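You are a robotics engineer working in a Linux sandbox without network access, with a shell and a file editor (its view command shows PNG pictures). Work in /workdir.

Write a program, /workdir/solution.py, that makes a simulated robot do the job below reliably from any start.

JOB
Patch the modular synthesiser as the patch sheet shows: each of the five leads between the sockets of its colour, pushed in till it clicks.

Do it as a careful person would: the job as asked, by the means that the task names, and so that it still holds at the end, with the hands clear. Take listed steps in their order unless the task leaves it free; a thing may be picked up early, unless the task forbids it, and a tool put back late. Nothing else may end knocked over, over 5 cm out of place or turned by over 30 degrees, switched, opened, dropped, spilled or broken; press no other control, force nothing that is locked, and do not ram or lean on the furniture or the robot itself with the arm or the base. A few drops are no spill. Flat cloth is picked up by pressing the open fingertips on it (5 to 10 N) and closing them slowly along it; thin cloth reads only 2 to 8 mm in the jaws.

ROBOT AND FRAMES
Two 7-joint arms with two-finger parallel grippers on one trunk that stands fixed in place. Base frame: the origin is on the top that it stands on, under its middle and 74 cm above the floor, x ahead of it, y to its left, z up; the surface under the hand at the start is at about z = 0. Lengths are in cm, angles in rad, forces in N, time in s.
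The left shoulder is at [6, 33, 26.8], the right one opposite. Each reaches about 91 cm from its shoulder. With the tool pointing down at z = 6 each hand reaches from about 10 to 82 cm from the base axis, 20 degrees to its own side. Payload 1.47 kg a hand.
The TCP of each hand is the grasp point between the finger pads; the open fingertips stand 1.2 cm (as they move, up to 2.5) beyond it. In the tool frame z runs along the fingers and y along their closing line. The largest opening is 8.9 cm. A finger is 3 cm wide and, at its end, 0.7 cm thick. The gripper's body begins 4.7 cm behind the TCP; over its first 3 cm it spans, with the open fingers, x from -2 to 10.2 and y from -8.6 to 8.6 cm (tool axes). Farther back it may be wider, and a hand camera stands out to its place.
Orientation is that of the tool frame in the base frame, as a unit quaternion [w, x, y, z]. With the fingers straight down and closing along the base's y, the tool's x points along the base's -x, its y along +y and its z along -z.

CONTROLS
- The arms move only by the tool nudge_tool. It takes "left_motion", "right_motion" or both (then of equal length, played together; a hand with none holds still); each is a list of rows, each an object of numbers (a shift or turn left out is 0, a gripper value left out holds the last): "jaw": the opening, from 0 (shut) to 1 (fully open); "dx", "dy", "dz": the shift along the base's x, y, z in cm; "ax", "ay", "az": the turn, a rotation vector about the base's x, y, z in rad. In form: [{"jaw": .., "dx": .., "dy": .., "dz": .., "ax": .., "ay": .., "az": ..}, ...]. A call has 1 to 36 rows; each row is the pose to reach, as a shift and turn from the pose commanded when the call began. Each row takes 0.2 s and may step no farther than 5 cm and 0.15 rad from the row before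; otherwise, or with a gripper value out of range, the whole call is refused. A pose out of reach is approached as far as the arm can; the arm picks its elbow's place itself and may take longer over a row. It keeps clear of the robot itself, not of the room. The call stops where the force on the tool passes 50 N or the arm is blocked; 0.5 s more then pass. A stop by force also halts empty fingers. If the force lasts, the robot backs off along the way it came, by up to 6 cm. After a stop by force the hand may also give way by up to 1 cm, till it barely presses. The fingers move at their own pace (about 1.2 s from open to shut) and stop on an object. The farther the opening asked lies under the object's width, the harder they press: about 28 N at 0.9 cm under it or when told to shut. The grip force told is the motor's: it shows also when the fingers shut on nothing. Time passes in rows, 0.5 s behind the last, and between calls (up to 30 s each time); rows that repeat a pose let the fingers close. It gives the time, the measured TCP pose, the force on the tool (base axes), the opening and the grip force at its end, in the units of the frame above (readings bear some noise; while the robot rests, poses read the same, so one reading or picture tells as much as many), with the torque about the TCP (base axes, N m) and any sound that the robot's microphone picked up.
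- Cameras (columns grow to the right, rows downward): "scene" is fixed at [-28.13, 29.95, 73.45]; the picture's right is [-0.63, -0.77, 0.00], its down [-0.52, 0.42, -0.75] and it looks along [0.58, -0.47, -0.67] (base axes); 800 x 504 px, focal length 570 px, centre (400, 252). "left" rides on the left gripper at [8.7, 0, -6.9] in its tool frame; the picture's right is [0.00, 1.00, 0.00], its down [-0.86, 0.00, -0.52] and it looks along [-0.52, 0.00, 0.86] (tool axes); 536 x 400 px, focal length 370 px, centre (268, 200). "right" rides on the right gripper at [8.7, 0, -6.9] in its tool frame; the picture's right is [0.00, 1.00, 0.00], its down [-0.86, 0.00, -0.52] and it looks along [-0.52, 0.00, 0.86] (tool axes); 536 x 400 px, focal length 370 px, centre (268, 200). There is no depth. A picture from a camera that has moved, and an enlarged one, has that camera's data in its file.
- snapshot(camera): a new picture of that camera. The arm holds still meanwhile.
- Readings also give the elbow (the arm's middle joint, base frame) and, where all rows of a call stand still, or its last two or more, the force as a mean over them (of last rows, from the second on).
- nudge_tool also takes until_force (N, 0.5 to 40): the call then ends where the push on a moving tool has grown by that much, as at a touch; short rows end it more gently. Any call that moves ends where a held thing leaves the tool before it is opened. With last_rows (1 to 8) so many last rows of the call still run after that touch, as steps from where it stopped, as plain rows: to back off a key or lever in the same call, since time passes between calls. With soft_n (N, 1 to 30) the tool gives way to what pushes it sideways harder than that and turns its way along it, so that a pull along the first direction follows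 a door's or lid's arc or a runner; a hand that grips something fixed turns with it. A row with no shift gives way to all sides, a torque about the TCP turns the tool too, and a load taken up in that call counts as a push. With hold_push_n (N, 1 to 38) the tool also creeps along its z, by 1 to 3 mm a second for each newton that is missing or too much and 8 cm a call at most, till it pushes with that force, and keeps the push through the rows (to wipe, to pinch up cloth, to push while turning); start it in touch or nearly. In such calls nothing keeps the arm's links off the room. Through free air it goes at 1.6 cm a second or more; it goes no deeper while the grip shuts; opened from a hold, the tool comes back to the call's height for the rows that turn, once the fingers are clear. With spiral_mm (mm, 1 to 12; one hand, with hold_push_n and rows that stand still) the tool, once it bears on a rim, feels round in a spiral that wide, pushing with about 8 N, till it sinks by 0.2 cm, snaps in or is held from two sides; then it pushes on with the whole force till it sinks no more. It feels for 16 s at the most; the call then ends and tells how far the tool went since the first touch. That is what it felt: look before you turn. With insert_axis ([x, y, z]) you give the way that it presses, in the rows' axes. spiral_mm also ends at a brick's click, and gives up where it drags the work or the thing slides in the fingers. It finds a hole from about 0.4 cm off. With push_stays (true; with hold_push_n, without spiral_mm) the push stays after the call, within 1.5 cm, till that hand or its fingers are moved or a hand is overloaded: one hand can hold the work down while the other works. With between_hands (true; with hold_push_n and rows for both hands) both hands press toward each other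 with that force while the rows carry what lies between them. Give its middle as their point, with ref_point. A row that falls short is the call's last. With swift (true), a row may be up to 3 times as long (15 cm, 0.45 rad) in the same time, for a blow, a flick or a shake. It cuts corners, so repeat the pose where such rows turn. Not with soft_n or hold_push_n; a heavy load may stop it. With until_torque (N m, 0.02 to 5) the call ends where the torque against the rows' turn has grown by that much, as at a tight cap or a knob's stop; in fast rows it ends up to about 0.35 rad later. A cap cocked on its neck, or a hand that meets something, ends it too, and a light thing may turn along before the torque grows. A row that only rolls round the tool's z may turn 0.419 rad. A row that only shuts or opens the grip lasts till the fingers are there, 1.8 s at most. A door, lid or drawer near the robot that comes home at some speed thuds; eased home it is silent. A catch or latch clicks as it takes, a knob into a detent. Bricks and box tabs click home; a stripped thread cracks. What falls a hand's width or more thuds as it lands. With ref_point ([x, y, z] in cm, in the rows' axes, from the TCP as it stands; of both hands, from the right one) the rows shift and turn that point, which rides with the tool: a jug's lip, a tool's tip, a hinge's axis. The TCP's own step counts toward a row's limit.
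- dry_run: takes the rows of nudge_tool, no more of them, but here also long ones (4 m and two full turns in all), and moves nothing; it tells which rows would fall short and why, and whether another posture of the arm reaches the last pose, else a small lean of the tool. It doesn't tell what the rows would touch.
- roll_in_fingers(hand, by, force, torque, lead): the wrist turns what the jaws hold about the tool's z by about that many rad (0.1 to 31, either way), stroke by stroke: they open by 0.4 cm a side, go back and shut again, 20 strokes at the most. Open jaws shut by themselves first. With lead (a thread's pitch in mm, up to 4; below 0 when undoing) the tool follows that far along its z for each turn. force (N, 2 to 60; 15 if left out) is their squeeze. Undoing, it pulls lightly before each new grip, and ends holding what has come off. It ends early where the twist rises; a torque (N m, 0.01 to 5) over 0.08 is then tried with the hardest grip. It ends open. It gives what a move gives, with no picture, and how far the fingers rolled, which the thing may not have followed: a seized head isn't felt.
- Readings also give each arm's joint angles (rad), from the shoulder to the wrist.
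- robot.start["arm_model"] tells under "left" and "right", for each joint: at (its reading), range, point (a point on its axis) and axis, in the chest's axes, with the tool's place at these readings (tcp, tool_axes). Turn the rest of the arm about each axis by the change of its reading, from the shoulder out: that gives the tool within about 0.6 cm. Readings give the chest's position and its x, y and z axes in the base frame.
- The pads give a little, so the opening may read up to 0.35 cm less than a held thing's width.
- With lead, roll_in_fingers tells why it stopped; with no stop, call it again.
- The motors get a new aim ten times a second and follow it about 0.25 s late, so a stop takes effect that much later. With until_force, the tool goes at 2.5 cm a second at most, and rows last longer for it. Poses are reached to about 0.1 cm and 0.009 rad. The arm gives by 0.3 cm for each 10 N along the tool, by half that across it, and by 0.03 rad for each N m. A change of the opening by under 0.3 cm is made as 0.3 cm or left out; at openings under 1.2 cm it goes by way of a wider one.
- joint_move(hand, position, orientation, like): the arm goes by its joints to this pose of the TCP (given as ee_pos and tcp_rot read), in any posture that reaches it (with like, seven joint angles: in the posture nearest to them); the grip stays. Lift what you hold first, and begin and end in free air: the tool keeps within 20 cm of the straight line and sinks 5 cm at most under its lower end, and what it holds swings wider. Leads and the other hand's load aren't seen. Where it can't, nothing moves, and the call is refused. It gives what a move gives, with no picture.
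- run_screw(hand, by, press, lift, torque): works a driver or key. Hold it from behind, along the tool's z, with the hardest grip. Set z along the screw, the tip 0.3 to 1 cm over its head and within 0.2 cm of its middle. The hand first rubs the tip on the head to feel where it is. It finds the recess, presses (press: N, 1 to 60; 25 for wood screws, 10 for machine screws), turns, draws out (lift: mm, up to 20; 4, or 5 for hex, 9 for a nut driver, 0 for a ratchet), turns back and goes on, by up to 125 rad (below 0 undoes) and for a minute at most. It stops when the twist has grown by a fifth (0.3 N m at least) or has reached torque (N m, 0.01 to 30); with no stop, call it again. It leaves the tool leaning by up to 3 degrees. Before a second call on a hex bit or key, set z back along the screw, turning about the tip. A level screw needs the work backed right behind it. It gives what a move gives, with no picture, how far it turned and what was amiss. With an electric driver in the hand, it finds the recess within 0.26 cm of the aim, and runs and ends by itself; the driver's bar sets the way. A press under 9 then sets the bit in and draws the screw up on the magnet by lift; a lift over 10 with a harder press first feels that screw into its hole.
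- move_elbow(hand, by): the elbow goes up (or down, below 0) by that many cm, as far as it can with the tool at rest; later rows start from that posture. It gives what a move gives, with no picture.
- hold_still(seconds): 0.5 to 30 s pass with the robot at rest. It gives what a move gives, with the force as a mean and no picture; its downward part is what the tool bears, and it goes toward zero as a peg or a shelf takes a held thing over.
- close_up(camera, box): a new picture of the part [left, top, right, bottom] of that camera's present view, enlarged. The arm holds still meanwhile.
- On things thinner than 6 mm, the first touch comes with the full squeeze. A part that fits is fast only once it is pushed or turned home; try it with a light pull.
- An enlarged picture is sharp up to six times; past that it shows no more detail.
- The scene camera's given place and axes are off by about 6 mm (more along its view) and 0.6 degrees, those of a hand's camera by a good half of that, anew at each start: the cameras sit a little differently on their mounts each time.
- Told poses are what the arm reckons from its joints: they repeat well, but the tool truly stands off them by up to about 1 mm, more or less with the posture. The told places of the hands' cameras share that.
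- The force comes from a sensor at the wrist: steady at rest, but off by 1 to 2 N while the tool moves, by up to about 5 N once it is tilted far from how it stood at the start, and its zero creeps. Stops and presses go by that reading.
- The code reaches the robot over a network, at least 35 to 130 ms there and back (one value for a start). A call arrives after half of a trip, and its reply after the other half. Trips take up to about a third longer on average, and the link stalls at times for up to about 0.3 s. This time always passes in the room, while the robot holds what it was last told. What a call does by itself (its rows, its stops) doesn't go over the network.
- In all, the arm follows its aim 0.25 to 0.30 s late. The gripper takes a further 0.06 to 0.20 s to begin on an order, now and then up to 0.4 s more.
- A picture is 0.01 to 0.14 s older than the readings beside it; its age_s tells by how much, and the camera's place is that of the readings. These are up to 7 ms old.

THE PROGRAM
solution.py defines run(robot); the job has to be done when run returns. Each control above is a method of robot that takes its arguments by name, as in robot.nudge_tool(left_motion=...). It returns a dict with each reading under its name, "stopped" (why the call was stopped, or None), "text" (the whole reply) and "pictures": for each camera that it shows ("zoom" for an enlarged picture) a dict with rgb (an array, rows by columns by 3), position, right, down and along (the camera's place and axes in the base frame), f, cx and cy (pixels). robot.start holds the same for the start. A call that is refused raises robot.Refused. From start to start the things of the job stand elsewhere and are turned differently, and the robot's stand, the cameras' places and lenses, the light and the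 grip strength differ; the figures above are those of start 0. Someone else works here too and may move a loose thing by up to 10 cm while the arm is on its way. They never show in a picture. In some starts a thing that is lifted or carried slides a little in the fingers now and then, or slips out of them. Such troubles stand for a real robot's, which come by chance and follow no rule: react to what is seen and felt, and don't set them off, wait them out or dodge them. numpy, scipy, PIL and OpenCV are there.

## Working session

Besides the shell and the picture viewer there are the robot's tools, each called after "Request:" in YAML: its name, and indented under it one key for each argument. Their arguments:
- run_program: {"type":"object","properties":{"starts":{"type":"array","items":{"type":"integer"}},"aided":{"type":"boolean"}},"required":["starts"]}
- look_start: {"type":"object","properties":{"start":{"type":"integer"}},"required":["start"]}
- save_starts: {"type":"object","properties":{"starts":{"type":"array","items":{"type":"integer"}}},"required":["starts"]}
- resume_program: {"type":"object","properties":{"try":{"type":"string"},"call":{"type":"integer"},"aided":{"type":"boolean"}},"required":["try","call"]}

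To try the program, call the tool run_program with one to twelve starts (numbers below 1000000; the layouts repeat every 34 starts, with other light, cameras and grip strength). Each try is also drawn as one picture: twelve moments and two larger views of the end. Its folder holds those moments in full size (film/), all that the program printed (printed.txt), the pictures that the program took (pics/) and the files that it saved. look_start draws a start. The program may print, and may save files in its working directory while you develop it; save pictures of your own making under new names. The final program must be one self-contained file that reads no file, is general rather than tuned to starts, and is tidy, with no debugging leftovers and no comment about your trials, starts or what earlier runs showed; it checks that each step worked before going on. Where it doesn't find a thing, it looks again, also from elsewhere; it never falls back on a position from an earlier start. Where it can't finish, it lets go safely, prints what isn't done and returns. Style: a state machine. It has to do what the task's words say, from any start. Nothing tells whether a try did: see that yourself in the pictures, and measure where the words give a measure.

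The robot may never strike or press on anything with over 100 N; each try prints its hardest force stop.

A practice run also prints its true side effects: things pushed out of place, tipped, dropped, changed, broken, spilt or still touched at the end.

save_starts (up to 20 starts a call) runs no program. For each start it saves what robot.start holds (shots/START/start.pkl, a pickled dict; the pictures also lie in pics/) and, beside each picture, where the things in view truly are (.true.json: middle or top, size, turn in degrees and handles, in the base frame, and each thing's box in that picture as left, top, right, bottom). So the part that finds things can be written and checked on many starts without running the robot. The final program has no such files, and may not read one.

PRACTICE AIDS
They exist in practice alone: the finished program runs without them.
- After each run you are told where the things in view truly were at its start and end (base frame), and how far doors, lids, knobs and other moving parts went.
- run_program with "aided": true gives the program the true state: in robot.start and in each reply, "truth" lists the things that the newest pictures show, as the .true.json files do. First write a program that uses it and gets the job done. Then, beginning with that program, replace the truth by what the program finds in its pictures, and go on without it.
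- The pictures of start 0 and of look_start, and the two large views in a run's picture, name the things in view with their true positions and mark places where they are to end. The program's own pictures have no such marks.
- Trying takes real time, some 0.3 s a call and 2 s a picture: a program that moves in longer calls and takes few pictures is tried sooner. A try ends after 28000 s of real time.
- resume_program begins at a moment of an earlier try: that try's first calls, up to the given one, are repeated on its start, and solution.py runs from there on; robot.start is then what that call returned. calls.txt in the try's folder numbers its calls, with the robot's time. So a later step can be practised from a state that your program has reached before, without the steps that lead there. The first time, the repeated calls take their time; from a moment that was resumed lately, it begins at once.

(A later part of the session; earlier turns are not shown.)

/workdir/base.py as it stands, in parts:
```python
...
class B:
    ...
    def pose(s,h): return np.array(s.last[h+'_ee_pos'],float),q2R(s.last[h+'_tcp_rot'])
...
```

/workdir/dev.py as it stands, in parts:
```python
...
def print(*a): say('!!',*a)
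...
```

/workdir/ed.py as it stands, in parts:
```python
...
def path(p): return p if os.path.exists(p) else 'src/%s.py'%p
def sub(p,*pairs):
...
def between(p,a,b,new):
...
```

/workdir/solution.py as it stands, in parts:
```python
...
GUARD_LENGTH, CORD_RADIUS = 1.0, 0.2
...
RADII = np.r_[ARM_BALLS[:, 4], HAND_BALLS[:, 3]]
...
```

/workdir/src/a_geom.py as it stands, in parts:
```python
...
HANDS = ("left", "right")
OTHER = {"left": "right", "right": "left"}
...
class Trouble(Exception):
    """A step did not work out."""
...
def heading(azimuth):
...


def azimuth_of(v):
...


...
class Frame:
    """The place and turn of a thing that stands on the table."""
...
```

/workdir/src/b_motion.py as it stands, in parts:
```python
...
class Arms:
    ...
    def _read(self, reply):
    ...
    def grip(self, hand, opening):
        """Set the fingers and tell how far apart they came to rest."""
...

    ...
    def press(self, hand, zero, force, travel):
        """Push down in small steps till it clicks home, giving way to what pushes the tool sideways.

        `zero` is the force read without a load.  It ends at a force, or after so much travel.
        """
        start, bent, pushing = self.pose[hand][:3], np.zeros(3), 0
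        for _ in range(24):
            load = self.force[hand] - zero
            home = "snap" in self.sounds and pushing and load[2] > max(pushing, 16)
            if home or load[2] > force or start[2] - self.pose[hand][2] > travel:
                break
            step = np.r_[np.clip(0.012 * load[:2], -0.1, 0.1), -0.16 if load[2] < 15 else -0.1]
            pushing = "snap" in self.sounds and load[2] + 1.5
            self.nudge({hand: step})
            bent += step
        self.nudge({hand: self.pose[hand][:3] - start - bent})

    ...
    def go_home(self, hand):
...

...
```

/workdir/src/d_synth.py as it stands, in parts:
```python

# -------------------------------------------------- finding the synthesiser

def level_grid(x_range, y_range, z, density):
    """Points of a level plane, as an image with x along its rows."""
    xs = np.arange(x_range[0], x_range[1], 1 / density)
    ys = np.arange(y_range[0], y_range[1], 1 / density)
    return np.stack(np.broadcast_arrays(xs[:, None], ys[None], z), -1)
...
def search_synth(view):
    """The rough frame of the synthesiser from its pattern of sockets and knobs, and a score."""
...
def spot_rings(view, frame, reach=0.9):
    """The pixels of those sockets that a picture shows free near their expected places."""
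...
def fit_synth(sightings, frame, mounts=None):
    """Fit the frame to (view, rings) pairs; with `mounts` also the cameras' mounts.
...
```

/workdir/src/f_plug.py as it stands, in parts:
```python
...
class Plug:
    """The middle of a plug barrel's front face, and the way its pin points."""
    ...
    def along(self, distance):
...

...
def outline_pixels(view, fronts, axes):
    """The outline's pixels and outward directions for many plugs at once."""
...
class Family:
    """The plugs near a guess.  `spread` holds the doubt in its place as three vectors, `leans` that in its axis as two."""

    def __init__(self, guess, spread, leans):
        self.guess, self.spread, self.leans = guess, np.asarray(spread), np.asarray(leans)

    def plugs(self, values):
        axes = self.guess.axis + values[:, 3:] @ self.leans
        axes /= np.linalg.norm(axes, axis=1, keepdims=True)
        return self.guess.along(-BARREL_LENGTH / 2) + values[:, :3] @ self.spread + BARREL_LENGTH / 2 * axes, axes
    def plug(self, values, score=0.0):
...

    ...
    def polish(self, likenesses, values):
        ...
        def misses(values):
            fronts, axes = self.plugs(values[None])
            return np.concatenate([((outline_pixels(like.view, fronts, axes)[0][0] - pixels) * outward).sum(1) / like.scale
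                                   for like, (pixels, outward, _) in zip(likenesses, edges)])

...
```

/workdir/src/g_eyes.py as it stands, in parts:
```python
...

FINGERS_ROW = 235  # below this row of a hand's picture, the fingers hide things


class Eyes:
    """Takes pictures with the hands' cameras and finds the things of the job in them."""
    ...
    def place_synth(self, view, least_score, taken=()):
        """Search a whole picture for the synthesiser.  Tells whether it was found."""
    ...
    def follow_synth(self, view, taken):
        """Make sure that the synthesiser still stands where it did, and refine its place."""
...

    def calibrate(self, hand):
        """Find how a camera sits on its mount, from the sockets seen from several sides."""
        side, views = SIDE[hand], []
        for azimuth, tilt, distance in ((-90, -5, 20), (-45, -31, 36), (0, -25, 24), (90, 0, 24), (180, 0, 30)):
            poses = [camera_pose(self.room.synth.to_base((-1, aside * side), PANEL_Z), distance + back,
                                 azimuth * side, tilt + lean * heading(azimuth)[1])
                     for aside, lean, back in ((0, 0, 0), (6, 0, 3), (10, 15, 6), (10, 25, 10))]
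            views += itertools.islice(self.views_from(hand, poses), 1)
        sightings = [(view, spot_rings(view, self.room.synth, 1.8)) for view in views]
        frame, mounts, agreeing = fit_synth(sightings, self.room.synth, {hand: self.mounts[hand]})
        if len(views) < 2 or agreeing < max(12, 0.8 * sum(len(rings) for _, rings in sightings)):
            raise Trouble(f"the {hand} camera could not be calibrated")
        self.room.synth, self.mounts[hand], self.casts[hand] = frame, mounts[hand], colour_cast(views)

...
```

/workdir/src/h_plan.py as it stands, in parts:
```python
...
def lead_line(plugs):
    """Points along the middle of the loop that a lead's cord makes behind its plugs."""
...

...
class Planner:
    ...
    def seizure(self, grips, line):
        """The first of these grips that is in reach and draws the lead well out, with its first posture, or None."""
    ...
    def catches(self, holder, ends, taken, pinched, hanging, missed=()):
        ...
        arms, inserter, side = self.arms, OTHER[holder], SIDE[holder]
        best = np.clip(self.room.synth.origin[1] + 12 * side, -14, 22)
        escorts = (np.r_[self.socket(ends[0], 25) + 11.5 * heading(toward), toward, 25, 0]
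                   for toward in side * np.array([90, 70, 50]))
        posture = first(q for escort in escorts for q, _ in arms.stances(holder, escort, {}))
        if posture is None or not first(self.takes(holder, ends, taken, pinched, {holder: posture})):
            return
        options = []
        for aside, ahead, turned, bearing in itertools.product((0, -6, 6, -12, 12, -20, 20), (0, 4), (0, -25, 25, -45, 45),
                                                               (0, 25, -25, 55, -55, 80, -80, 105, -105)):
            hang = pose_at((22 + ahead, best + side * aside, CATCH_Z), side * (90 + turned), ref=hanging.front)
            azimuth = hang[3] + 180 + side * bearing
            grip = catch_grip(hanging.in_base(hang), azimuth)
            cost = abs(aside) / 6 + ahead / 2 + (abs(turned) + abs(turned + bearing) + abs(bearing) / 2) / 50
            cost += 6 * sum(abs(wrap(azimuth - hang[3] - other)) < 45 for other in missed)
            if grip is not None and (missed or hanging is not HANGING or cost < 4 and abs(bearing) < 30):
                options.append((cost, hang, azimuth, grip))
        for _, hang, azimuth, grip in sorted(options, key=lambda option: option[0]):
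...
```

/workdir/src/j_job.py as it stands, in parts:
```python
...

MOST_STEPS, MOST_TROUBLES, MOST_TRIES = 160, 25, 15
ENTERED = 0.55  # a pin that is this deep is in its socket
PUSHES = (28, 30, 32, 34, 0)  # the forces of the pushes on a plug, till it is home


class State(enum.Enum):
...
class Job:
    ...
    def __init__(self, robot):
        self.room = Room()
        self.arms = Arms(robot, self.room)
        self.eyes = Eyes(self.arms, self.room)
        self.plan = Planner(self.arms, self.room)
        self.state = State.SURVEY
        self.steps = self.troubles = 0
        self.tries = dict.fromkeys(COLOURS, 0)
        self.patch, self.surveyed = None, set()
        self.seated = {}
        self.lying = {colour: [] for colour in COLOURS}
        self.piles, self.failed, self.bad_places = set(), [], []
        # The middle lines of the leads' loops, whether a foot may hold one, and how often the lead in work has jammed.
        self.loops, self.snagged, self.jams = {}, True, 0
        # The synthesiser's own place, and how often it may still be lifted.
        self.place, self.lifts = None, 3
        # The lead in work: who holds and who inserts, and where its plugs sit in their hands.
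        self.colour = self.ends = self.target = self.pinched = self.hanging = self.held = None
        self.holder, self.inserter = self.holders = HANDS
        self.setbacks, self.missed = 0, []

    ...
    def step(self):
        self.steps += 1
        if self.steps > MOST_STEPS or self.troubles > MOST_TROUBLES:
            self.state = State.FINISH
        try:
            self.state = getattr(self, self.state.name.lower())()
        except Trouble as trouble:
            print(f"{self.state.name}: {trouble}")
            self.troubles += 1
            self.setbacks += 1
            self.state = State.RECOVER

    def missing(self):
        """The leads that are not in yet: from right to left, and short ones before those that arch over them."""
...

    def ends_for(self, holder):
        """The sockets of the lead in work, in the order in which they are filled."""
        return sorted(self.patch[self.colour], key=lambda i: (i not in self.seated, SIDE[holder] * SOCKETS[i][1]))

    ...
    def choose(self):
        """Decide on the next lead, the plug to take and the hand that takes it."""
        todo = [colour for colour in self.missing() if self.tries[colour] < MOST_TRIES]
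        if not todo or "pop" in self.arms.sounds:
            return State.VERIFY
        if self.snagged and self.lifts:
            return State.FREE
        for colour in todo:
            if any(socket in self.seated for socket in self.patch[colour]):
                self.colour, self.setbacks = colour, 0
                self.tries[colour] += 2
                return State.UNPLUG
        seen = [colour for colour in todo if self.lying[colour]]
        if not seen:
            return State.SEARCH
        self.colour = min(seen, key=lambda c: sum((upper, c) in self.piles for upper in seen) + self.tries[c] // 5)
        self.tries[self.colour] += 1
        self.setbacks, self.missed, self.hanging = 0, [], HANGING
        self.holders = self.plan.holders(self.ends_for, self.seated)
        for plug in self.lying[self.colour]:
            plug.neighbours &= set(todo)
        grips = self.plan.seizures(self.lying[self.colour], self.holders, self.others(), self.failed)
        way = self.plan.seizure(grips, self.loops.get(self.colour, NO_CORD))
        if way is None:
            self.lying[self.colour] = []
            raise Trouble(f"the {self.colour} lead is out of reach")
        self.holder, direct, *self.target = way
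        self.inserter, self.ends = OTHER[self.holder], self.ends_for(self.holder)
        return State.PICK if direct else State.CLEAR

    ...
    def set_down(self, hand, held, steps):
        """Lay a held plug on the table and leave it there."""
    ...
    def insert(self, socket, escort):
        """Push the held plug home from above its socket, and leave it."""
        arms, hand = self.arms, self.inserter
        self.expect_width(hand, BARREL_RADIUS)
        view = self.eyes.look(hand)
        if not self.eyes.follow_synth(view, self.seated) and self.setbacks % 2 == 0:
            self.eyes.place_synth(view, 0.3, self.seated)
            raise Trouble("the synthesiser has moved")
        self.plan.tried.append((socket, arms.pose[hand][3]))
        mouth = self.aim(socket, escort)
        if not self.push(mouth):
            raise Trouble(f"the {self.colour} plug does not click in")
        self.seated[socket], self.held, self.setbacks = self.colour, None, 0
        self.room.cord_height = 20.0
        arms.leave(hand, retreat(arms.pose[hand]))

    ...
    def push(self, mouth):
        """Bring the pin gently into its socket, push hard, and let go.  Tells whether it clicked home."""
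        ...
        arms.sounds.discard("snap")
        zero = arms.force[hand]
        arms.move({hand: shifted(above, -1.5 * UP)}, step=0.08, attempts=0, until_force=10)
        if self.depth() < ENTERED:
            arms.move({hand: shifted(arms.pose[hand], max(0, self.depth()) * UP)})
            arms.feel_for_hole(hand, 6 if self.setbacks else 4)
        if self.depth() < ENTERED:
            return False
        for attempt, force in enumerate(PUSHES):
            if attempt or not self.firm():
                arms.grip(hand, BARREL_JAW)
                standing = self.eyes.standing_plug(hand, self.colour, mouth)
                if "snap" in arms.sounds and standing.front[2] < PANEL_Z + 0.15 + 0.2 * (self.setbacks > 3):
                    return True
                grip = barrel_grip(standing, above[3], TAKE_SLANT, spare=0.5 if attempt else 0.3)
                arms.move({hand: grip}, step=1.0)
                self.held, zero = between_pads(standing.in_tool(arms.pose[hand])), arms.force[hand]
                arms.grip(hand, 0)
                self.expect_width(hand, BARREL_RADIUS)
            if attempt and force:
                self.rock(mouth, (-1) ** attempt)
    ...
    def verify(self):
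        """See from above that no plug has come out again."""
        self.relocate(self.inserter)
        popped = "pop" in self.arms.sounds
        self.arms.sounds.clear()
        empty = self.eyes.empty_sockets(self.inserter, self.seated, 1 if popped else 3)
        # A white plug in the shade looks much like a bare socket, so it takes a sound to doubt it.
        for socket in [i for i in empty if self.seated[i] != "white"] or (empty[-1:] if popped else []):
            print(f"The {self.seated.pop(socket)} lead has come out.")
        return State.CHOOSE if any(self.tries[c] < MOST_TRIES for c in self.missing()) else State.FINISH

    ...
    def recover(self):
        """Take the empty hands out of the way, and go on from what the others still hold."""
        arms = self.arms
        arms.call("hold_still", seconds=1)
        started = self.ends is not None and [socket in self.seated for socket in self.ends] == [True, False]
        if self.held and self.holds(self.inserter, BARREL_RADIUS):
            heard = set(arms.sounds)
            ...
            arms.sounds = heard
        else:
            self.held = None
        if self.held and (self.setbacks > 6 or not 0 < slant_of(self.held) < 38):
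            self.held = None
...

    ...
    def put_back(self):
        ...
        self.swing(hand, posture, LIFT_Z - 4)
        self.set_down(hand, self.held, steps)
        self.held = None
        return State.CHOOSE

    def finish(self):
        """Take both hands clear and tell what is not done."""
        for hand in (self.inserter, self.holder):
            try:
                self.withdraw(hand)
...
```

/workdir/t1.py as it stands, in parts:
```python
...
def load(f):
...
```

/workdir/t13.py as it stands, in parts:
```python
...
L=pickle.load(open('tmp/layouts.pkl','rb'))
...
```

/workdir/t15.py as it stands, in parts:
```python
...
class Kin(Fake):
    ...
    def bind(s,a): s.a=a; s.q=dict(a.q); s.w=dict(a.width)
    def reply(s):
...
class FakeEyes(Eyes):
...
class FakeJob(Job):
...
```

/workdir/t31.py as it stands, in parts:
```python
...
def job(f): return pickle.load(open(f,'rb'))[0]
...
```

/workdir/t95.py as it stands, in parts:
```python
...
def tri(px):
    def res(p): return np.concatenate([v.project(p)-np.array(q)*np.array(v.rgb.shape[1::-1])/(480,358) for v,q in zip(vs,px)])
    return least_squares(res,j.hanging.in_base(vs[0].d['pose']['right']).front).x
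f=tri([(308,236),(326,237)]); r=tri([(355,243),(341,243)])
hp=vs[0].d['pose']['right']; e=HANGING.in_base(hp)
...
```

```bash
cd /workdir; cat ed.py; sed -n 1,16p src/b_motion.py; grep -n "def _read" -A14 src/b_motion.py; sed -n '/^class Arms/,/def _read/p' src/b_motion.py; grep -n "follow_synth" *.py src/*.py | cut -c1-120
```

```text
import os
def path(p): return p if os.path.exists(p) else 'src/%s.py'%p
def sub(p,*pairs):
    p=path(p)
    if isinstance(pairs[0],str): pairs=[pairs]
    elif isinstance(pairs[0],list): pairs=pairs[0]
    s=open(p).read()
    for a,b in pairs:
        assert a in s,(p,a); s=s.replace(a,b)
    open(p,'w').write(s)
def between(p,a,b,new):
    p=path(p); s=open(p).read(); i=s.index(a); j=s.index(b,i) if b else len(s); open(p,'w').write(s[:i]+new+s[j:])


# ------------------------------------------------------------------- motion

SHEET_HALF, SHEET_DEPTH, SHEET_HEIGHT = 21.0, 10.6, 29.5
SHEET_LEAN = np.radians(15.0)
# Boxes round what stands on either side of the work place, reckoned from the sheet's middle in y.
NEIGHBOURS = (((-20, -200, 0), (60, -57, 12)), ((27, -200, 0), (60, -56, 31)), ((-20, 58, 0), (60, 200, 3)))
NO_CORD = np.zeros((0, 3))
# What is kept to spare, in cm from things and in rad from the joints' limits: in planning ahead, and in the move itself.
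ROOMY, TIGHT = (0.25, 0.08), (0.05, 0.015)
MAST = np.array([(0, 0, 2, 4.6), (0, 0, 6, 4.0)]
                + [(x, 0, 9.3, 3.0) for x in (5.2, 2, -2, -7)]
                + [(-0.27 * h, 0, 10 + h, 3.0) for h in range(4, 56, 5)]
                + [(-12, 0, 74, 9.0)])

107:    def _read(self, reply):
108-        for hand in HANDS:
109-            w, x, y, z = reply[hand + "_tcp_rot"]
110-            axes = Rotation.from_quat([x, y, z, w]).as_matrix()
111-            self.pose[hand] = np.r_[reply[hand + "_ee_pos"], angles_of(axes, self.pose[hand][3])]
112-            self.q[hand] = np.array(reply[hand + "_joint angles"], float)
113-            self.width[hand] = reply[hand + "_grip_width"]
114-            self.force[hand] = np.array(reply[hand + "_wrist_force"], float)
115-
116-    def call(self, control, **arguments):
117-        try:
118-            reply = getattr(self.robot, control)(**arguments)
119-        except self.robot.Refused as refusal:
120-            raise Trouble(f"{control} was refused: {refusal}")
121-        if "left_ee_pos" in reply:
class Arms:
    """Both arms: readings, checked straight moves and routes through free air."""

    def __init__(self, robot, room):
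        self.robot, self.room = robot, room
        chest = np.array(robot.start["chest position"])
        self.chain = {h: Chain(robot.start["arm_model"][h], chest) for h in HANDS}
        self.pose = {h: np.array([0, 0, 0, 180.0, 0, 0]) for h in HANDS}
        self.q, self.width, self.force = {}, {}, {}
        self.random = np.random.default_rng(0)
        self.sounds = set()
        self.refused = {h: [] for h in HANDS}
        self._read(robot.start)
        self.home = {h: self.chain[h].posture(np.array([25, 50 * SIDE[h], 40, 45 * SIDE[h], 0, 0]), 0)
                     for h in HANDS}

    def _read(self, reply):
e.py:83:('''        if not self.eyes.follow_synth(view, self.seated):
e.py:86:''','''        if not self.eyes.follow_synth(view, self.seated) and self.setbacks % 2 == 0:
solution.py:1261:    def follow_synth(self, view, taken):
solution.py:2305:        if not self.eyes.follow_synth(view, self.seated) and self.setbacks % 2 == 0:
t15.py:35:    def follow_synth(s,*a): return True
t29.py:17:j.eyes.follow_synth=lambda *a:True
src/g_eyes.py:55:    def follow_synth(self, view, taken):
src/j_job.py:454:        if not self.eyes.follow_synth(view, self.seated) and self.setbacks % 2 == 0:
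```

```bash
cd /workdir; cat > p24.py <<'E'
from ed import *
between('g_eyes','    def follow_synth(','    def calibrate(','''    def follow_synth(self, view, taken):
        """Refine the synthesiser's place from a close picture.  Tells whether it still stands about where it did.

        Cords may hide the sockets, so it counts as moved only where they are plainly seen elsewhere.
        """
        frame, agreeing = match_synth(view, self.room.synth, taken)
        if agreeing >= 4:
            self.room.synth = frame
            return True
        found, score = search_synth(view)
        if score > 0.2 and np.linalg.norm(found.origin - frame.origin) < 12 and abs(found.yaw - frame.yaw) < 30:
            found, more = match_synth(view, found, taken)
            if more >= max(4, agreeing + 2):
                self.room.synth = found
                return False
        return True

''')
open('src/d_synth.py','a').write('''

def match_synth(view, frame, taken):
    """A frame fitted to the free sockets that a hand's picture shows near it, and how many of them agree."""
    rings = {i: pixel for i, pixel in spot_rings(view, frame).items() if i not in taken and pixel[1] < FINGERS_ROW}
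    if len(rings) < 2:
        return frame, 0
    frame, _, agreeing = fit_synth([(view, rings)], frame)
    return frame, agreeing
''')
sub('g_eyes','''
FINGERS_ROW = 235  # below this row of a hand's picture, the fingers hide things

''','')
sub('d_synth','''finding the synthesiser

''','''finding the synthesiser

FINGERS_ROW = 235  # below this row of a hand's picture, the fingers hide things


''')
sub('b_motion',[('''# What is kept to spare, in cm from things and in rad from the joints' limits: in planning ahead, and in the move itself.''',
'''# What is kept to spare from things (cm) and from the joints' limits (rad): in planning ahead, and in the move itself.'''),
('''    def _read(self, reply):
''','''    def _read(self, reply):
        self.time = reply["time"]
'''),
('''        start, bent, pushing = self.pose[hand][:3], np.zeros(3), 0
''','''        start, bent, pushing = self.pose[hand][:3], np.zeros(3), 0
        # A plug that has clicked before and still stands proud needs a firmer push.
        firm = 24 if "snap" in self.sounds else 16
'''),('load[2] > max(pushing, 16)','load[2] > max(pushing, firm)')])
sub('f_plug',[('''    """The plugs near a guess.  `spread` holds the doubt in its place as three vectors, `leans` that in its axis as two."""''',
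'''    """The plugs near a guess.  The doubt in its place is three vectors, `spread`; that in its axis two, `leans`."""'''),
('''            return np.concatenate([((outline_pixels(like.view, fronts, axes)[0][0] - pixels) * outward).sum(1) / like.scale
                                   for like, (pixels, outward, _) in zip(likenesses, edges)])''',
'''            return np.concatenate([
                ((outline_pixels(like.view, fronts, axes)[0][0] - pixels) * outward).sum(1) / like.scale
                for like, (pixels, outward, _) in zip(likenesses, edges)])''')])
sub('h_plan','''        for aside, ahead, turned, bearing in itertools.product((0, -6, 6, -12, 12, -20, 20), (0, 4), (0, -25, 25, -45, 45),
                                                               (0, 25, -25, 55, -55, 80, -80, 105, -105)):''',
'''        for aside, ahead, turned, bearing in itertools.product(
                (0, -6, 6, -12, 12, -20, 20), (0, 4), (0, -25, 25, -45, 45), (0, 25, -25, 55, -55, 80, -80, 105, -105)):''')
sub('j_job',[('''MOST_STEPS, MOST_TROUBLES, MOST_TRIES = 160, 25, 15
''','''MOST_STEPS, MOST_TROUBLES, MOST_TRIES = 160, 30, 15
MOST_SECONDS = 2100  # no lead is begun after this
'''),
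('''PUSHES = (28, 30, 32, 34, 0)  # the forces of the pushes on a plug, till it is home
''','''# The pushes on a plug: how far it may stand proud to be spared each of them, and their forces.
PUSHES = ((0.08, 28), (0.08, 30), (0.12, 32), (0.15, 34), (0.2, 0))
'''),
('''        for attempt, force in enumerate(PUSHES):''','''        for attempt, (proud, force) in enumerate(PUSHES):'''),
('''PANEL_Z + 0.15 + 0.2 * (self.setbacks > 3):''','''PANEL_Z + proud + 0.15 * (self.setbacks > 3):'''),
('''        self.piles, self.failed, self.bad_places = set(), [], []
''','''        self.piles, self.failed, self.bad_places, self.shunned = set(), [], [], []
'''),
('''        except Trouble as trouble:
            print(f"{self.state.name}: {trouble}")''','''        except (Trouble, np.linalg.LinAlgError) as trouble:
            print(f"{self.state.name}: {trouble}")'''),
('''    def ends_for(self, holder):''','''    def to_do(self):
        """Those of them that there are still tries and time for."""
        return [c for c in self.missing() if self.tries[c] < MOST_TRIES and self.arms.time < MOST_SECONDS]

    def ends_for(self, holder):'''),
('''        todo = [colour for colour in self.missing() if self.tries[colour] < MOST_TRIES]
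''','''        todo = self.to_do()
'''),
('''        return State.CHOOSE if any(self.tries[c] < MOST_TRIES for c in self.missing()) else State.FINISH''',
'''        return State.CHOOSE if self.to_do() else State.FINISH'''),
('''        way = self.plan.seizure(grips, self.loops''','''        grips.sort(key=lambda grip: any(np.linalg.norm(grip[3].front - plug.front) < 3 for plug in self.shunned))
        way = self.plan.seizure(grips, self.loops'''),
('''        if not self.eyes.follow_synth(view, self.seated) and self.setbacks % 2 == 0:
            self.eyes.place_synth(view, 0.3, self.seated)
''','''        if not self.eyes.follow_synth(view, self.seated):
'''),
('''        self.set_down(hand, self.held, steps)
        self.held = None
        return State.CHOOSE
''','''        self.set_down(hand, self.held, steps)
        self.held = None
        if self.setbacks <= 4:
            return State.CHOOSE
        # A kink in its cord may keep the free plug from hanging straight, so the lead is next lifted by that one.
        self.shunned, self.lying[self.colour] = self.lying[self.colour], []
        return State.SEARCH
''')])
E
python p24.py && cat > t96.py <<'E'
from t31 import *
import random
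j=job('runs/039_start138/job000.pk'); e=j.eyes
order={'white':[9,10],'green':[4,8],'yellow':[2,7],'red':[0,1],'blue':[3,6]}
n=bad=rec=wrong=tot=0; ts=[]
for D in sorted(glob.glob('runs/039*'))[int(sys.argv[1])::2]:
    fs=sorted(glob.glob(D+'/v*insert*')); L=open(D+'/log.txt').read().split('\n'); done=[]
    for l in L:
        if l.startswith('INSERT'):
            k=int(l.split()[1][1:]); c=l.split()[4]
            f=[f for f in fs if int(os.path.basename(f)[1:4])>k and int(os.path.basename(f)[1:4])<k+9]
            if not f: continue
            v=load(f[0])
            if v.rgb.shape[1]!=536 or abs(v.f-370)>60: continue
            taken=[i for d in done if d!=c for i in order[d]]
            if c not in done: done.append(c)
            F=Frame(*v.d['synth']); j.room.synth=F; t=time.time(); ok=e.follow_synth(v,taken); ts.append(time.time()-t); n+=1
            d=np.linalg.norm(j.room.synth.origin-F.origin)
            if not ok or d>.3: bad+=1; print('ALARM',f[0],ok,d)
            if n%3==0:
                j.room.synth=Frame(*(F.origin[:2]+random.choice([(2,2),(-3,1.5),(1.8,-6.5)])),F.yaw+3); ok=e.follow_synth(v,taken); tot+=1
                d=np.linalg.norm(j.room.synth.origin-F.origin); rec+=(not ok and d<.3); 
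                if not ok and d>.3: wrong+=1; print('wrong',f[0],d)
print(n,'views; alarms',bad,'; shifted',tot,'recovered',rec,'wrong',wrong,'time',np.mean(ts).round(2),max(ts))
E
(timeout 400 python t96.py 0 & timeout 400 python t96.py 1; wait)
```

```text
wrong runs/039_start142/v123_insert_second_white.pkl 9.958452673551783
wrong runs/039_start142/v291_insert_first_yellow.pkl 4.9421685285316155
wrong runs/039_start151/v222_insert_first_green.pkl 4.9670784441915865
wrong runs/039_start156/v145_insert_second_white.pkl 9.920267591276806
60 views; alarms 0 ; shifted 20 recovered 8 wrong 4 time 0.35 0.8626346588134766
wrong runs/039_start141/v255_insert_first_yellow.pkl 10.222118218556128
wrong runs/039_start145/v186_insert_first_green.pkl 5.017258882334521
wrong runs/039_start150/v132_insert_second_white.pkl 9.994235169108277
wrong runs/039_start158/v293_insert_second_green.pkl 4.933538325164157
wrong runs/039_start165/v194_insert_first_green.pkl 5.02095863524164
64 views; alarms 0 ; shifted 21 recovered 6 wrong 5 time 0.4 0.9343640804290771
```

```bash
cd /workdir; cat > p25.py <<'E'
from ed import *
between('g_eyes','    def follow_synth(','    def calibrate(','''    def follow_synth(self, view, taken):
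        """Refine the synthesiser's place from a close picture.  Tells whether it still stands about where it did.

        Cords may hide the sockets, so it counts as moved only where they are plainly seen elsewhere.
        """
        frame, agreeing = match_synth(view, self.room.synth, taken)
        if agreeing >= 4:
            self.room.synth = frame
            return True
        found, score = search_synth(view)
        return score < 0.2 or match_synth(view, found, taken)[1] < max(4, agreeing + 2)

''')
sub('j_job',[('''            raise Trouble("the synthesiser has moved")''','''            # From so close its modules look alike, so the lead is given up and it is found anew from above.
            self.setbacks = MOST_SETBACKS
            raise Trouble("the synthesiser has moved")'''),
('''MOST_STEPS, MOST_TROUBLES, MOST_TRIES = 160, 30, 15''','''MOST_STEPS, MOST_TROUBLES, MOST_TRIES, MOST_SETBACKS = 160, 30, 15, 6'''),
('self.setbacks > 6','self.setbacks > MOST_SETBACKS')])
E
python p25.py && sed -i 's/rec+=(not ok and d<.3); /rec+=(not ok);/; /wrong+=1/d' t96.py && (timeout 400 python t96.py 0 & timeout 400 python t96.py 1; wait); awk 'length>120{print FILENAME": "FNR": "$0}' src/*.py; sed -n '/    def recover/,/    def unplug/p' src/j_job.py; sed -n 1,60p t15.py | cut -c1-150
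```

```text
60 views; alarms 0 ; shifted 20 recovered 12 wrong 0 time 0.36 0.939093828201294
64 views; alarms 0 ; shifted 21 recovered 11 wrong 0 time 0.41 0.8750402927398682
    def recover(self):
        """Take the empty hands out of the way, and go on from what the others still hold."""
        arms = self.arms
        arms.call("hold_still", seconds=1)
        started = self.ends is not None and [socket in self.seated for socket in self.ends] == [True, False]
        if self.held and self.holds(self.inserter, BARREL_RADIUS):
            heard = set(arms.sounds)
            arms.leave(self.inserter, [shifted(arms.pose[self.inserter], max(0, self.depth() + 4) * UP)])
            arms.sounds = heard
        else:
            self.held = None
        if self.held and (self.setbacks > MOST_SETBACKS or not 0 < slant_of(self.held) < 38):
            self.held = None
        if not self.holds(self.holder, PIN_RADIUS) or self.setbacks > MOST_SETBACKS and started:
            self.pinched = None
        if self.held and not started and self.pinched and self.setbacks % 3 == 0:
            self.held = None
        if not self.held:
            self.withdraw(self.inserter)
        if self.pinched and not self.held and not started and self.setbacks > 4:
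            return self.to_put_back(self.pinched)
        if self.pinched:
            return State.TAKE if started else State.INSERT_FIRST if self.held else State.CATCH
        self.withdraw(self.holder)
        if self.held:
            return State.INSERT_SECOND if started else State.PUT_BACK
        if len(self.surveyed) < 2:
            return State.SURVEY
        return State.CHOOSE if started else State.SEARCH

    def unplug(self):
from t13 import *
import traceback
class Kin(Fake):
    def __init__(s,n):
        super().__init__(n); s.t=0; s.calls=0; s.mingap=9; s.job=None
    def bind(s,a): s.a=a; s.q=dict(a.q); s.w=dict(a.width)
    def reply(s):
        r=dict(stopped=None,text='heard: snap',time=s.t); s.calls+=1
        for h in HANDS:
            p,R=s.a.chain[h].forward(s.q[h])[:2]; x,y,z,w=Rotation.from_matrix(R).as_quat()
            r.update({h+'_ee_pos':p,h+'_tcp_rot':[w,x,y,z],h+'_joint angles':s.q[h],h+'_grip_width':s.w[h],h+'_wrist_force':[0,0,0]})
        return r
    def hold_still(s,seconds): s.t+=seconds; return s.reply()
    def joint_move(s,hand,position,orientation,like):
        s.t+=.9+1.12*np.abs(s.q[hand]-like).max(); q=np.array(like); p,R=s.a.chain[hand].forward(q)[:2]
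        s.q[hand]=s.a.chain[hand].solve(np.r_[p,angles_of(R)],q+np.random.normal(0,.02,7)*[1,0,1,0,1,0,1]); return s.reply()
    def nudge_tool(s,left_motion=None,right_motion=None,**k):
        M={h:m for h,m in(('left',left_motion),('right',right_motion)) if m}; base={h:s.a.chain[h].forward(s.q[h])[:2] for h in M}
        n=len(list(M.values())[0]); s.t+=.2*n+.6
        for i in range(n):
            for h,m in M.items():
                r=m[i]; g=lambda *ks:np.array([r.get(k,0.) for k in ks]); p,R=base[h]
                q=s.a.chain[h].solve(np.r_[p+g('dx','dy','dz'),angles_of(turn(g('ax','ay','az'))@R)],s.q[h])
                if q is None or s.a.chain[h].slack(q-[0,0,0,.1*(q[3]>2),0,0,0])<0: return s.reply()
                s.q[h]=q
                if 'jaw' in r: s.w[h]=r['jaw']*OPENING or (.35 if s.job.state in(State.PICK,State.CLEAR) and s.job.target[1]=='pin' else 1.15)
            if k.get('until_force')==3 and s.job.state.name.startswith('INS') and s.job.held.in_base(s.a.pose_of(h,s.q[h],0)).along(1.4)[2]<4.8: retur
            if s.calls: s.mingap=min(s.mingap,s.a.gap(s.q,True,s.w,M))
        return s.reply()
class FakeEyes(Eyes):
    def find_synth(s,h): s.arms.travel(h,camera_pose([24,-7,PANEL_Z],50,0,-22)); s.room.synth=Frame(*s.l['synth'])
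    def read_patch(s,h): s.arms.travel(h,camera_pose([42,s.room.synth.origin[1],16],34,180,28)); s.room.sheet=Frame(*(s.l['sheet'] or (38,s.l['synth']
    def calibrate(s,h): pass
    def look(s,*a): return None
    def follow_synth(s,*a): return True
    def refine_lying(s,h,c,p): return getattr(p,'real',p),None
    def plug_in_air(s,h,c,g,poses,d,e=()):
        for p in poses: s.arms.move({h:p})
        return g,[]
    def held_plug(s,h,c,held,e=()): held.score=1; return held,None
    def standing_plug(s,h,c,m): return Plug(m,-UP)
    def socket_place(s,v,i): return s.room.synth.to_base(SOCKETS[i],PANEL_Z)
class FakeJob(Job):
    def note(s,v,sure=None):
        if sure: s.lying[s.colour]=[sure]+s.lying[s.colour][:1]
    def set_down(s,h,held,steps):
        Job.set_down(s,h,held,steps); p=s.lying[s.colour][0]; a=heading(azimuth_of(p.axis)+np.random.choice([-1,1])*(24 if s.state is State.PUT_BACK e
        p.real=Plug(p.along(-1.2)+1.2*a,a); cr=ball_distance(p.along(np.array([[3],[0],[-3]])),np.zeros(3),np.array([o.along(-d) for o in s.others() i
        if s.state is State.PUT_BACK or cr<3.5: s.out+='(%.0f,%.0f,%.0f%s)'%(*p.front[:2],azimuth_of(p.axis),' cr%.1f'%cr if cr<3.5 else '')
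    def free(s):
        b=first(b for b in s.plan.berths(s.place,s.loops.values()) if s.plan.shifting(b,s.others())); s.snagged=False; r=snag_risk(s.room.synth,s.loop
        if r>.2: s.out+=' FREE %.2f %s'%(r,None if b is None else '%s %.2f'%((b-s.place)[:2].round(1),snag_risk(Frame(*b[:2],s.room.synth.yaw),s.loops
        if b is not None: s.room.synth=Frame(*b[:2],s.room.synth.yaw)
        return State.CHOOSE
    def draw_out(s,h,held):
        l=s.loops.get(s.colour,NO_CORD); r,sh=s.plan.drawing_out(h,held,l,s.arms.pose[h],s.arms.q)
        if case_gap(s.room.synth,l)<2.8: s.out+='<%.0f %s>'%(case_gap(s.room.synth,l),r and np.r_[(r[2]-r[0])[:4].round(),(r[3]-r[0])[2].round(),round
        s.draw(h,r); return bool(r)
    def scan(s,h): pass
    def search(s): return State.FINISH
```

```bash
cd /workdir; grep -A14 -E "^INSERT.*white" runs/039_start165/log.txt | grep -E "^INSERT|standing|snap|pop" | cut -c1-110; ls runs/039_start165 | grep -E "verify" | tail -3; python - <<'E'
import pickle,glob
d=pickle.load(open(sorted(glob.glob('shots/*/start.pkl'))[0],'rb')); print(list(d), d.get('time'))
E
```

```text
INSERT_FIRST #86 t=166 real=270 white left 
   #97 standing 0.68 [20.17 -6.24  5.28] [-0. -0. -1.] 
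   #104  ['heard: snap'] [('right', [20.38, -6.84, 7.94], [0.6, -1.0, 7.0], 1.24)] d1.38
   #110 standing 0.70 [20.17 -6.24  4.78] [-0. -0. -1.] 
INSERT_SECOND #129 t=224 real=404 white left 
   #143  ['heard: snap'] [('right', [20.97, -0.67, 7.87], [-0.3, -0.4, 7.6], 1.16)] d1.39
   #149 standing 0.71 [20.8  -1.4   4.67] [-0. -0. -1.] 
v620_verify_blue.pkl
v622_verify_blue.pkl
v624_verify_blue.pkl
['stopped', 'text', 'time', 'left_ee_pos', 'left_tcp_rot', 'left_wrist_force', 'left_moment', 'left_grip_width', 'left_grip_force', 'left_joint angles', 'left_elbow', 'right_ee_pos', 'right_tcp_rot', 'right_wrist_force', 'right_moment', 'right_grip_width', 'right_grip_force', 'right_joint angles', 'right_elbow', 'chest position', 'chest axes', 'pictures', 'arm_model'] 0.0
```

```bash
cd /workdir; python - <<'E'
from ed import *
sub('b_motion',[('''        self.time = reply["time"]
''','''        self.time = reply.get("time", self.time)
'''),('''        self.sounds = set()
''','''        self.sounds, self.time = set(), 0.0
''')])
E
sed -n '61,$p' t15.py | cut -c1-220; python sc.py 039s165:v620 039s165:v622 039s156:v672
```

```text
Arms.press=lambda s,*a:None
def sim(n):
    np.random.seed(n)
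    r=Kin(n); j=FakeJob(r); r.bind(j.arms); r.job=j; j.eyes=FakeEyes(j.arms,j.room); j.eyes.l=L[n]
    j.lying.update({c:[Plug(p+.9*heading(az),heading(az)) for p,az in ps] for c,ps in L[n]['plugs'].items()}); j.out=''; t=time.time(); j.loops={c:lead_line(p) for c,p in j.lying.items() if len(lead_line(p))}
    try:
        for i in range(60):
            if j.state in(State.FINISH,State.VERIFY): break
            if j.state in(State.PICK,State.CLEAR): j.out+=' %s%s%s%s'%('*' if j.state is State.CLEAR else '',j.colour[0],j.holder[0].upper(),('p' if j.state is State.CLEAR and j.target[1]=='pin' else '')+('' if j.target[
            if j.state is State.PUT_BACK: j.out+='^'
            j.steps+=1; j.state=getattr(j,j.state.name.lower())()
    except Trouble as e: j.out+=' !! %s %s @%d'%(j.state.name,e,[f.lineno for f in traceback.extract_tb(e.__traceback__) if 'j_job' in f.filename][-1])
    print('%2d'%n,j.out,'| %ds %dc gap %.1f cpu %.0f'%(r.t,r.calls,r.mingap,time.time()-t),flush=True); return j
if __name__=='__main__':
    for n in eval(sys.argv[1]): sim(n)
```

View /workdir/tmp/a.png

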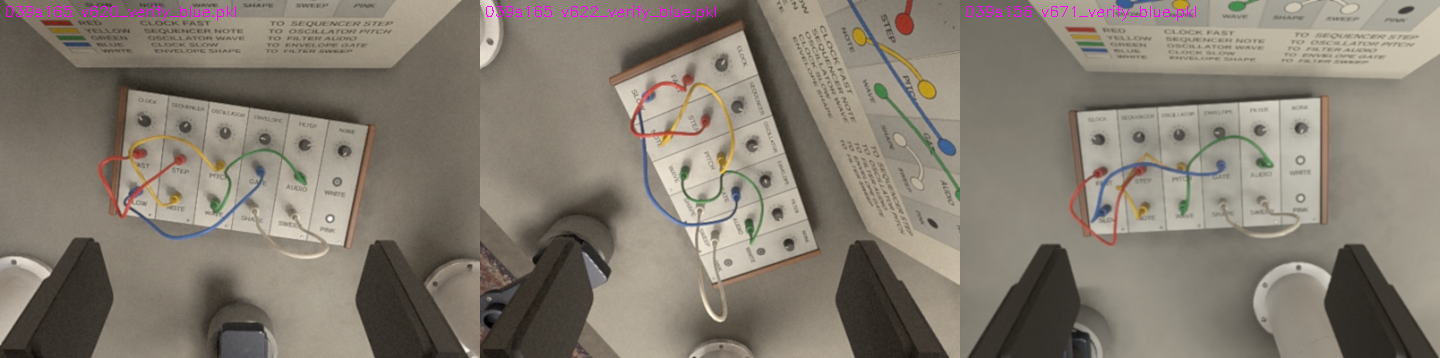

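```bash
cd /workdir; cat > t97.py <<'E'
from t15 import *
def go(n,mode):
    np.random.seed(n)
    r=Kin(n); j=FakeJob(r); r.bind(j.arms); r.job=j; j.eyes=e=FakeEyes(j.arms,j.room); e.l=L[n]; j.out=''
    j.lying.update({c:[Plug(p+.9*heading(az),heading(az)) for p,az in ps] for c,ps in L[n]['plugs'].items()}); j.loops={c:lead_line(p) for c,p in j.lying.items() if len(lead_line(p))}
    cnt=[0]; pia=e.plug_in_air
    def bad(h,c,g,poses,d,ee=()):
        cnt[0]+=1; return (None,[]) if cnt[0]<=15 else pia(h,c,g,poses,d,ee)
    def fs(*a): cnt[0]+=1; return cnt[0]!=int(mode[-1])
    if mode=='kink': e.plug_in_air=bad
    else: e.follow_synth=fs
    j.relocate=lambda h:j.arms.go_home(OTHER[h])
    def search():
        s=j.shunned[0]; j.lying[j.colour]=[s,Plug(s.along(-16),heading(azimuth_of(s.axis)+150))]; print('  shunned',s.front,'other',j.lying[j.colour][1].front)
        for h in HANDS: j.arms.go_home(h)
        return State.CHOOSE
    j.search=search; out=[]
    for i in range(40):
        if len(j.seated)>=2 and j.state is State.CHOOSE or j.state is State.VERIFY: break
        out.append(j.state.name+(str(j.target[0].front[:2].round()) if j.state in(State.PICK,State.CLEAR) else '')); j.step()
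    print(n,mode,' '.join(out),j.seated,j.arms.time)
for a in sys.argv[1:]: go(int(a.split(':')[0]),a.split(':')[1])
E
(timeout 300 python t97.py 2:kink 6:moved1 > tmp/o1.txt 2>&1 & timeout 300 python t97.py 9:moved2 14:kink > tmp/o2.txt 2>&1; wait); cat tmp/o1.txt tmp/o2.txt | cut -c1-420
```

```text
CATCH: the white plug does not hang in view
CATCH: the white plug does not hang in view
CATCH: the white plug does not hang in view
CATCH: the white plug does not hang in view
CATCH: the white plug does not hang in view
  shunned [25.   49.73  0.6 ] other [ 9.55 53.87  0.6 ]
2 kink SURVEY CHOOSE FREE CHOOSE CLEAR[14. 39.] PUT_BACK CHOOSE PICK[28. 47.] CATCH RECOVER CATCH RECOVER CATCH RECOVER CATCH RECOVER CATCH RECOVER PUT_BACK SEARCH CHOOSE CLEAR[10. 54.] PUT_BACK CHOOSE PICK[25. 50.] CATCH INSERT_FIRST TAKE INSERT_SECOND {10: 'white', 9: 'white'} 391.5935434105353
INSERT_FIRST: the synthesiser has moved
  shunned [31.   23.83  0.6 ] other [37.76 38.33  0.6 ]
6 moved1 SURVEY CHOOSE FREE CHOOSE PICK[31. 38.] CATCH INSERT_FIRST RECOVER PUT_BACK SEARCH CHOOSE CLEAR[38. 38.] CHOOSE PICK[31. 41.] CATCH INSERT_FIRST TAKE INSERT_SECOND {10: 'white', 9: 'white'} 222.5237009282256
INSERT_SECOND: the synthesiser has moved
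9 moved2 SURVEY CHOOSE FREE CHOOSE PICK[32. 38.] CATCH INSERT_FIRST TAKE INSERT_SECOND RECOVER CHOOSE UNPLUG PUT_BACK CHOOSE PICK[31. 27.] CATCH INSERT_FIRST TAKE INSERT_SECOND {10: 'white', 9: 'white'} 256.88846317089013
CATCH: the white plug does not hang in view
CATCH: the white plug does not hang in view
CATCH: the white plug does not hang in view
CATCH: the white plug does not hang in view
CATCH: the white plug does not hang in view
  shunned [22.   12.33  0.6 ] other [22.   28.33  0.6 ]
14 kink SURVEY CHOOSE FREE CHOOSE CLEAR[22. 31.] CHOOSE PICK[28. 16.] CATCH RECOVER CATCH RECOVER CATCH RECOVER CATCH RECOVER CATCH RECOVER PUT_BACK SEARCH CHOOSE CLEAR[22. 28.] CHOOSE PICK[31. 34.] CATCH INSERT_FIRST TAKE INSERT_SECOND {10: 'white', 9: 'white'} 356.2064717894407
```

```bash
cd /workdir; cat src/[a-z]_*.py > solution.py; cp -r src src_bak9; cp solution.py solution_clean1.py; python - <<'E'
import ast,re,collections
s=open('solution.py').read(); t=ast.parse(s)
words=collections.Counter(re.findall(r'\w+',s))
names=[n.name for n in ast.walk(t) if isinstance(n,(ast.FunctionDef,ast.ClassDef))]+[x.id for n in t.body if isinstance(n,ast.Assign) for tt in n.targets for x in ast.walk(tt) if isinstance(x,ast.Name)]+[a.asname or a.name for n in t.body if isinstance(n,(ast.Import,ast.ImportFrom)) for a in n.names]
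print('used once:',[n for n in names if words[n]<2 and words[n.upper()]<2])
print('lines',s.count('\n'),'long',sum(len(l)>120 for l in s.split('\n')))
print([l.strip()[:80] for l in s.split('\n') if re.search(r'open\(|pickle|truth|debug|TODO|trial|\brun \d|start \d',l)])
print([l.strip()[:70] for l in s.split('\n') if 'print(' in l])
exec(compile(s,'s','exec'),{})
E
```

```text
used once: ['CORD_RADIUS', 'FINGERS']
lines 2512 long 0
[]
['print(f"{self.state.name}: {trouble}")', 'print(f"The {self.seated.pop(socket)} lead has come out.")', 'print(trouble)', 'print("Not patched: " + ", ".join(missing) if missing else "All five l']
```

```bash
cd /workdir; grep -n "CORD_RADIUS\|FINGERS\b" src/*.py; grep -n -B3 -A3 "FINGERS\b" src/a_geom.py
```

```text
src/a_geom.py:38:GUARD_LENGTH, CORD_RADIUS = 1.0, 0.2
src/a_geom.py:150:FINGERS = slice(len(RADII) - 6, None)
147-TRUNK = slice(0, 10)
148-MOVING = slice(10, None)
149-FOREHAND = slice(len(ARM_BALLS) - 4, None)
150:FINGERS = slice(len(RADII) - 6, None)
151-
152-
153-def hand_balls(pose, opening):
```

```bash
cd /workdir; python - <<'E'
from ed import *
sub('a_geom',[('GUARD_LENGTH, CORD_RADIUS = 1.0, 0.2','GUARD_LENGTH = 1.0'),('FINGERS = slice(len(RADII) - 6, None)\n','')])
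E
cat src/[a-z]_*.py > solution.py; cp solution.py solution_clean1.py; python -c "exec(open('solution.py').read()); print('ok', GUARD_LENGTH)"
```

```text
ok 1.0
```

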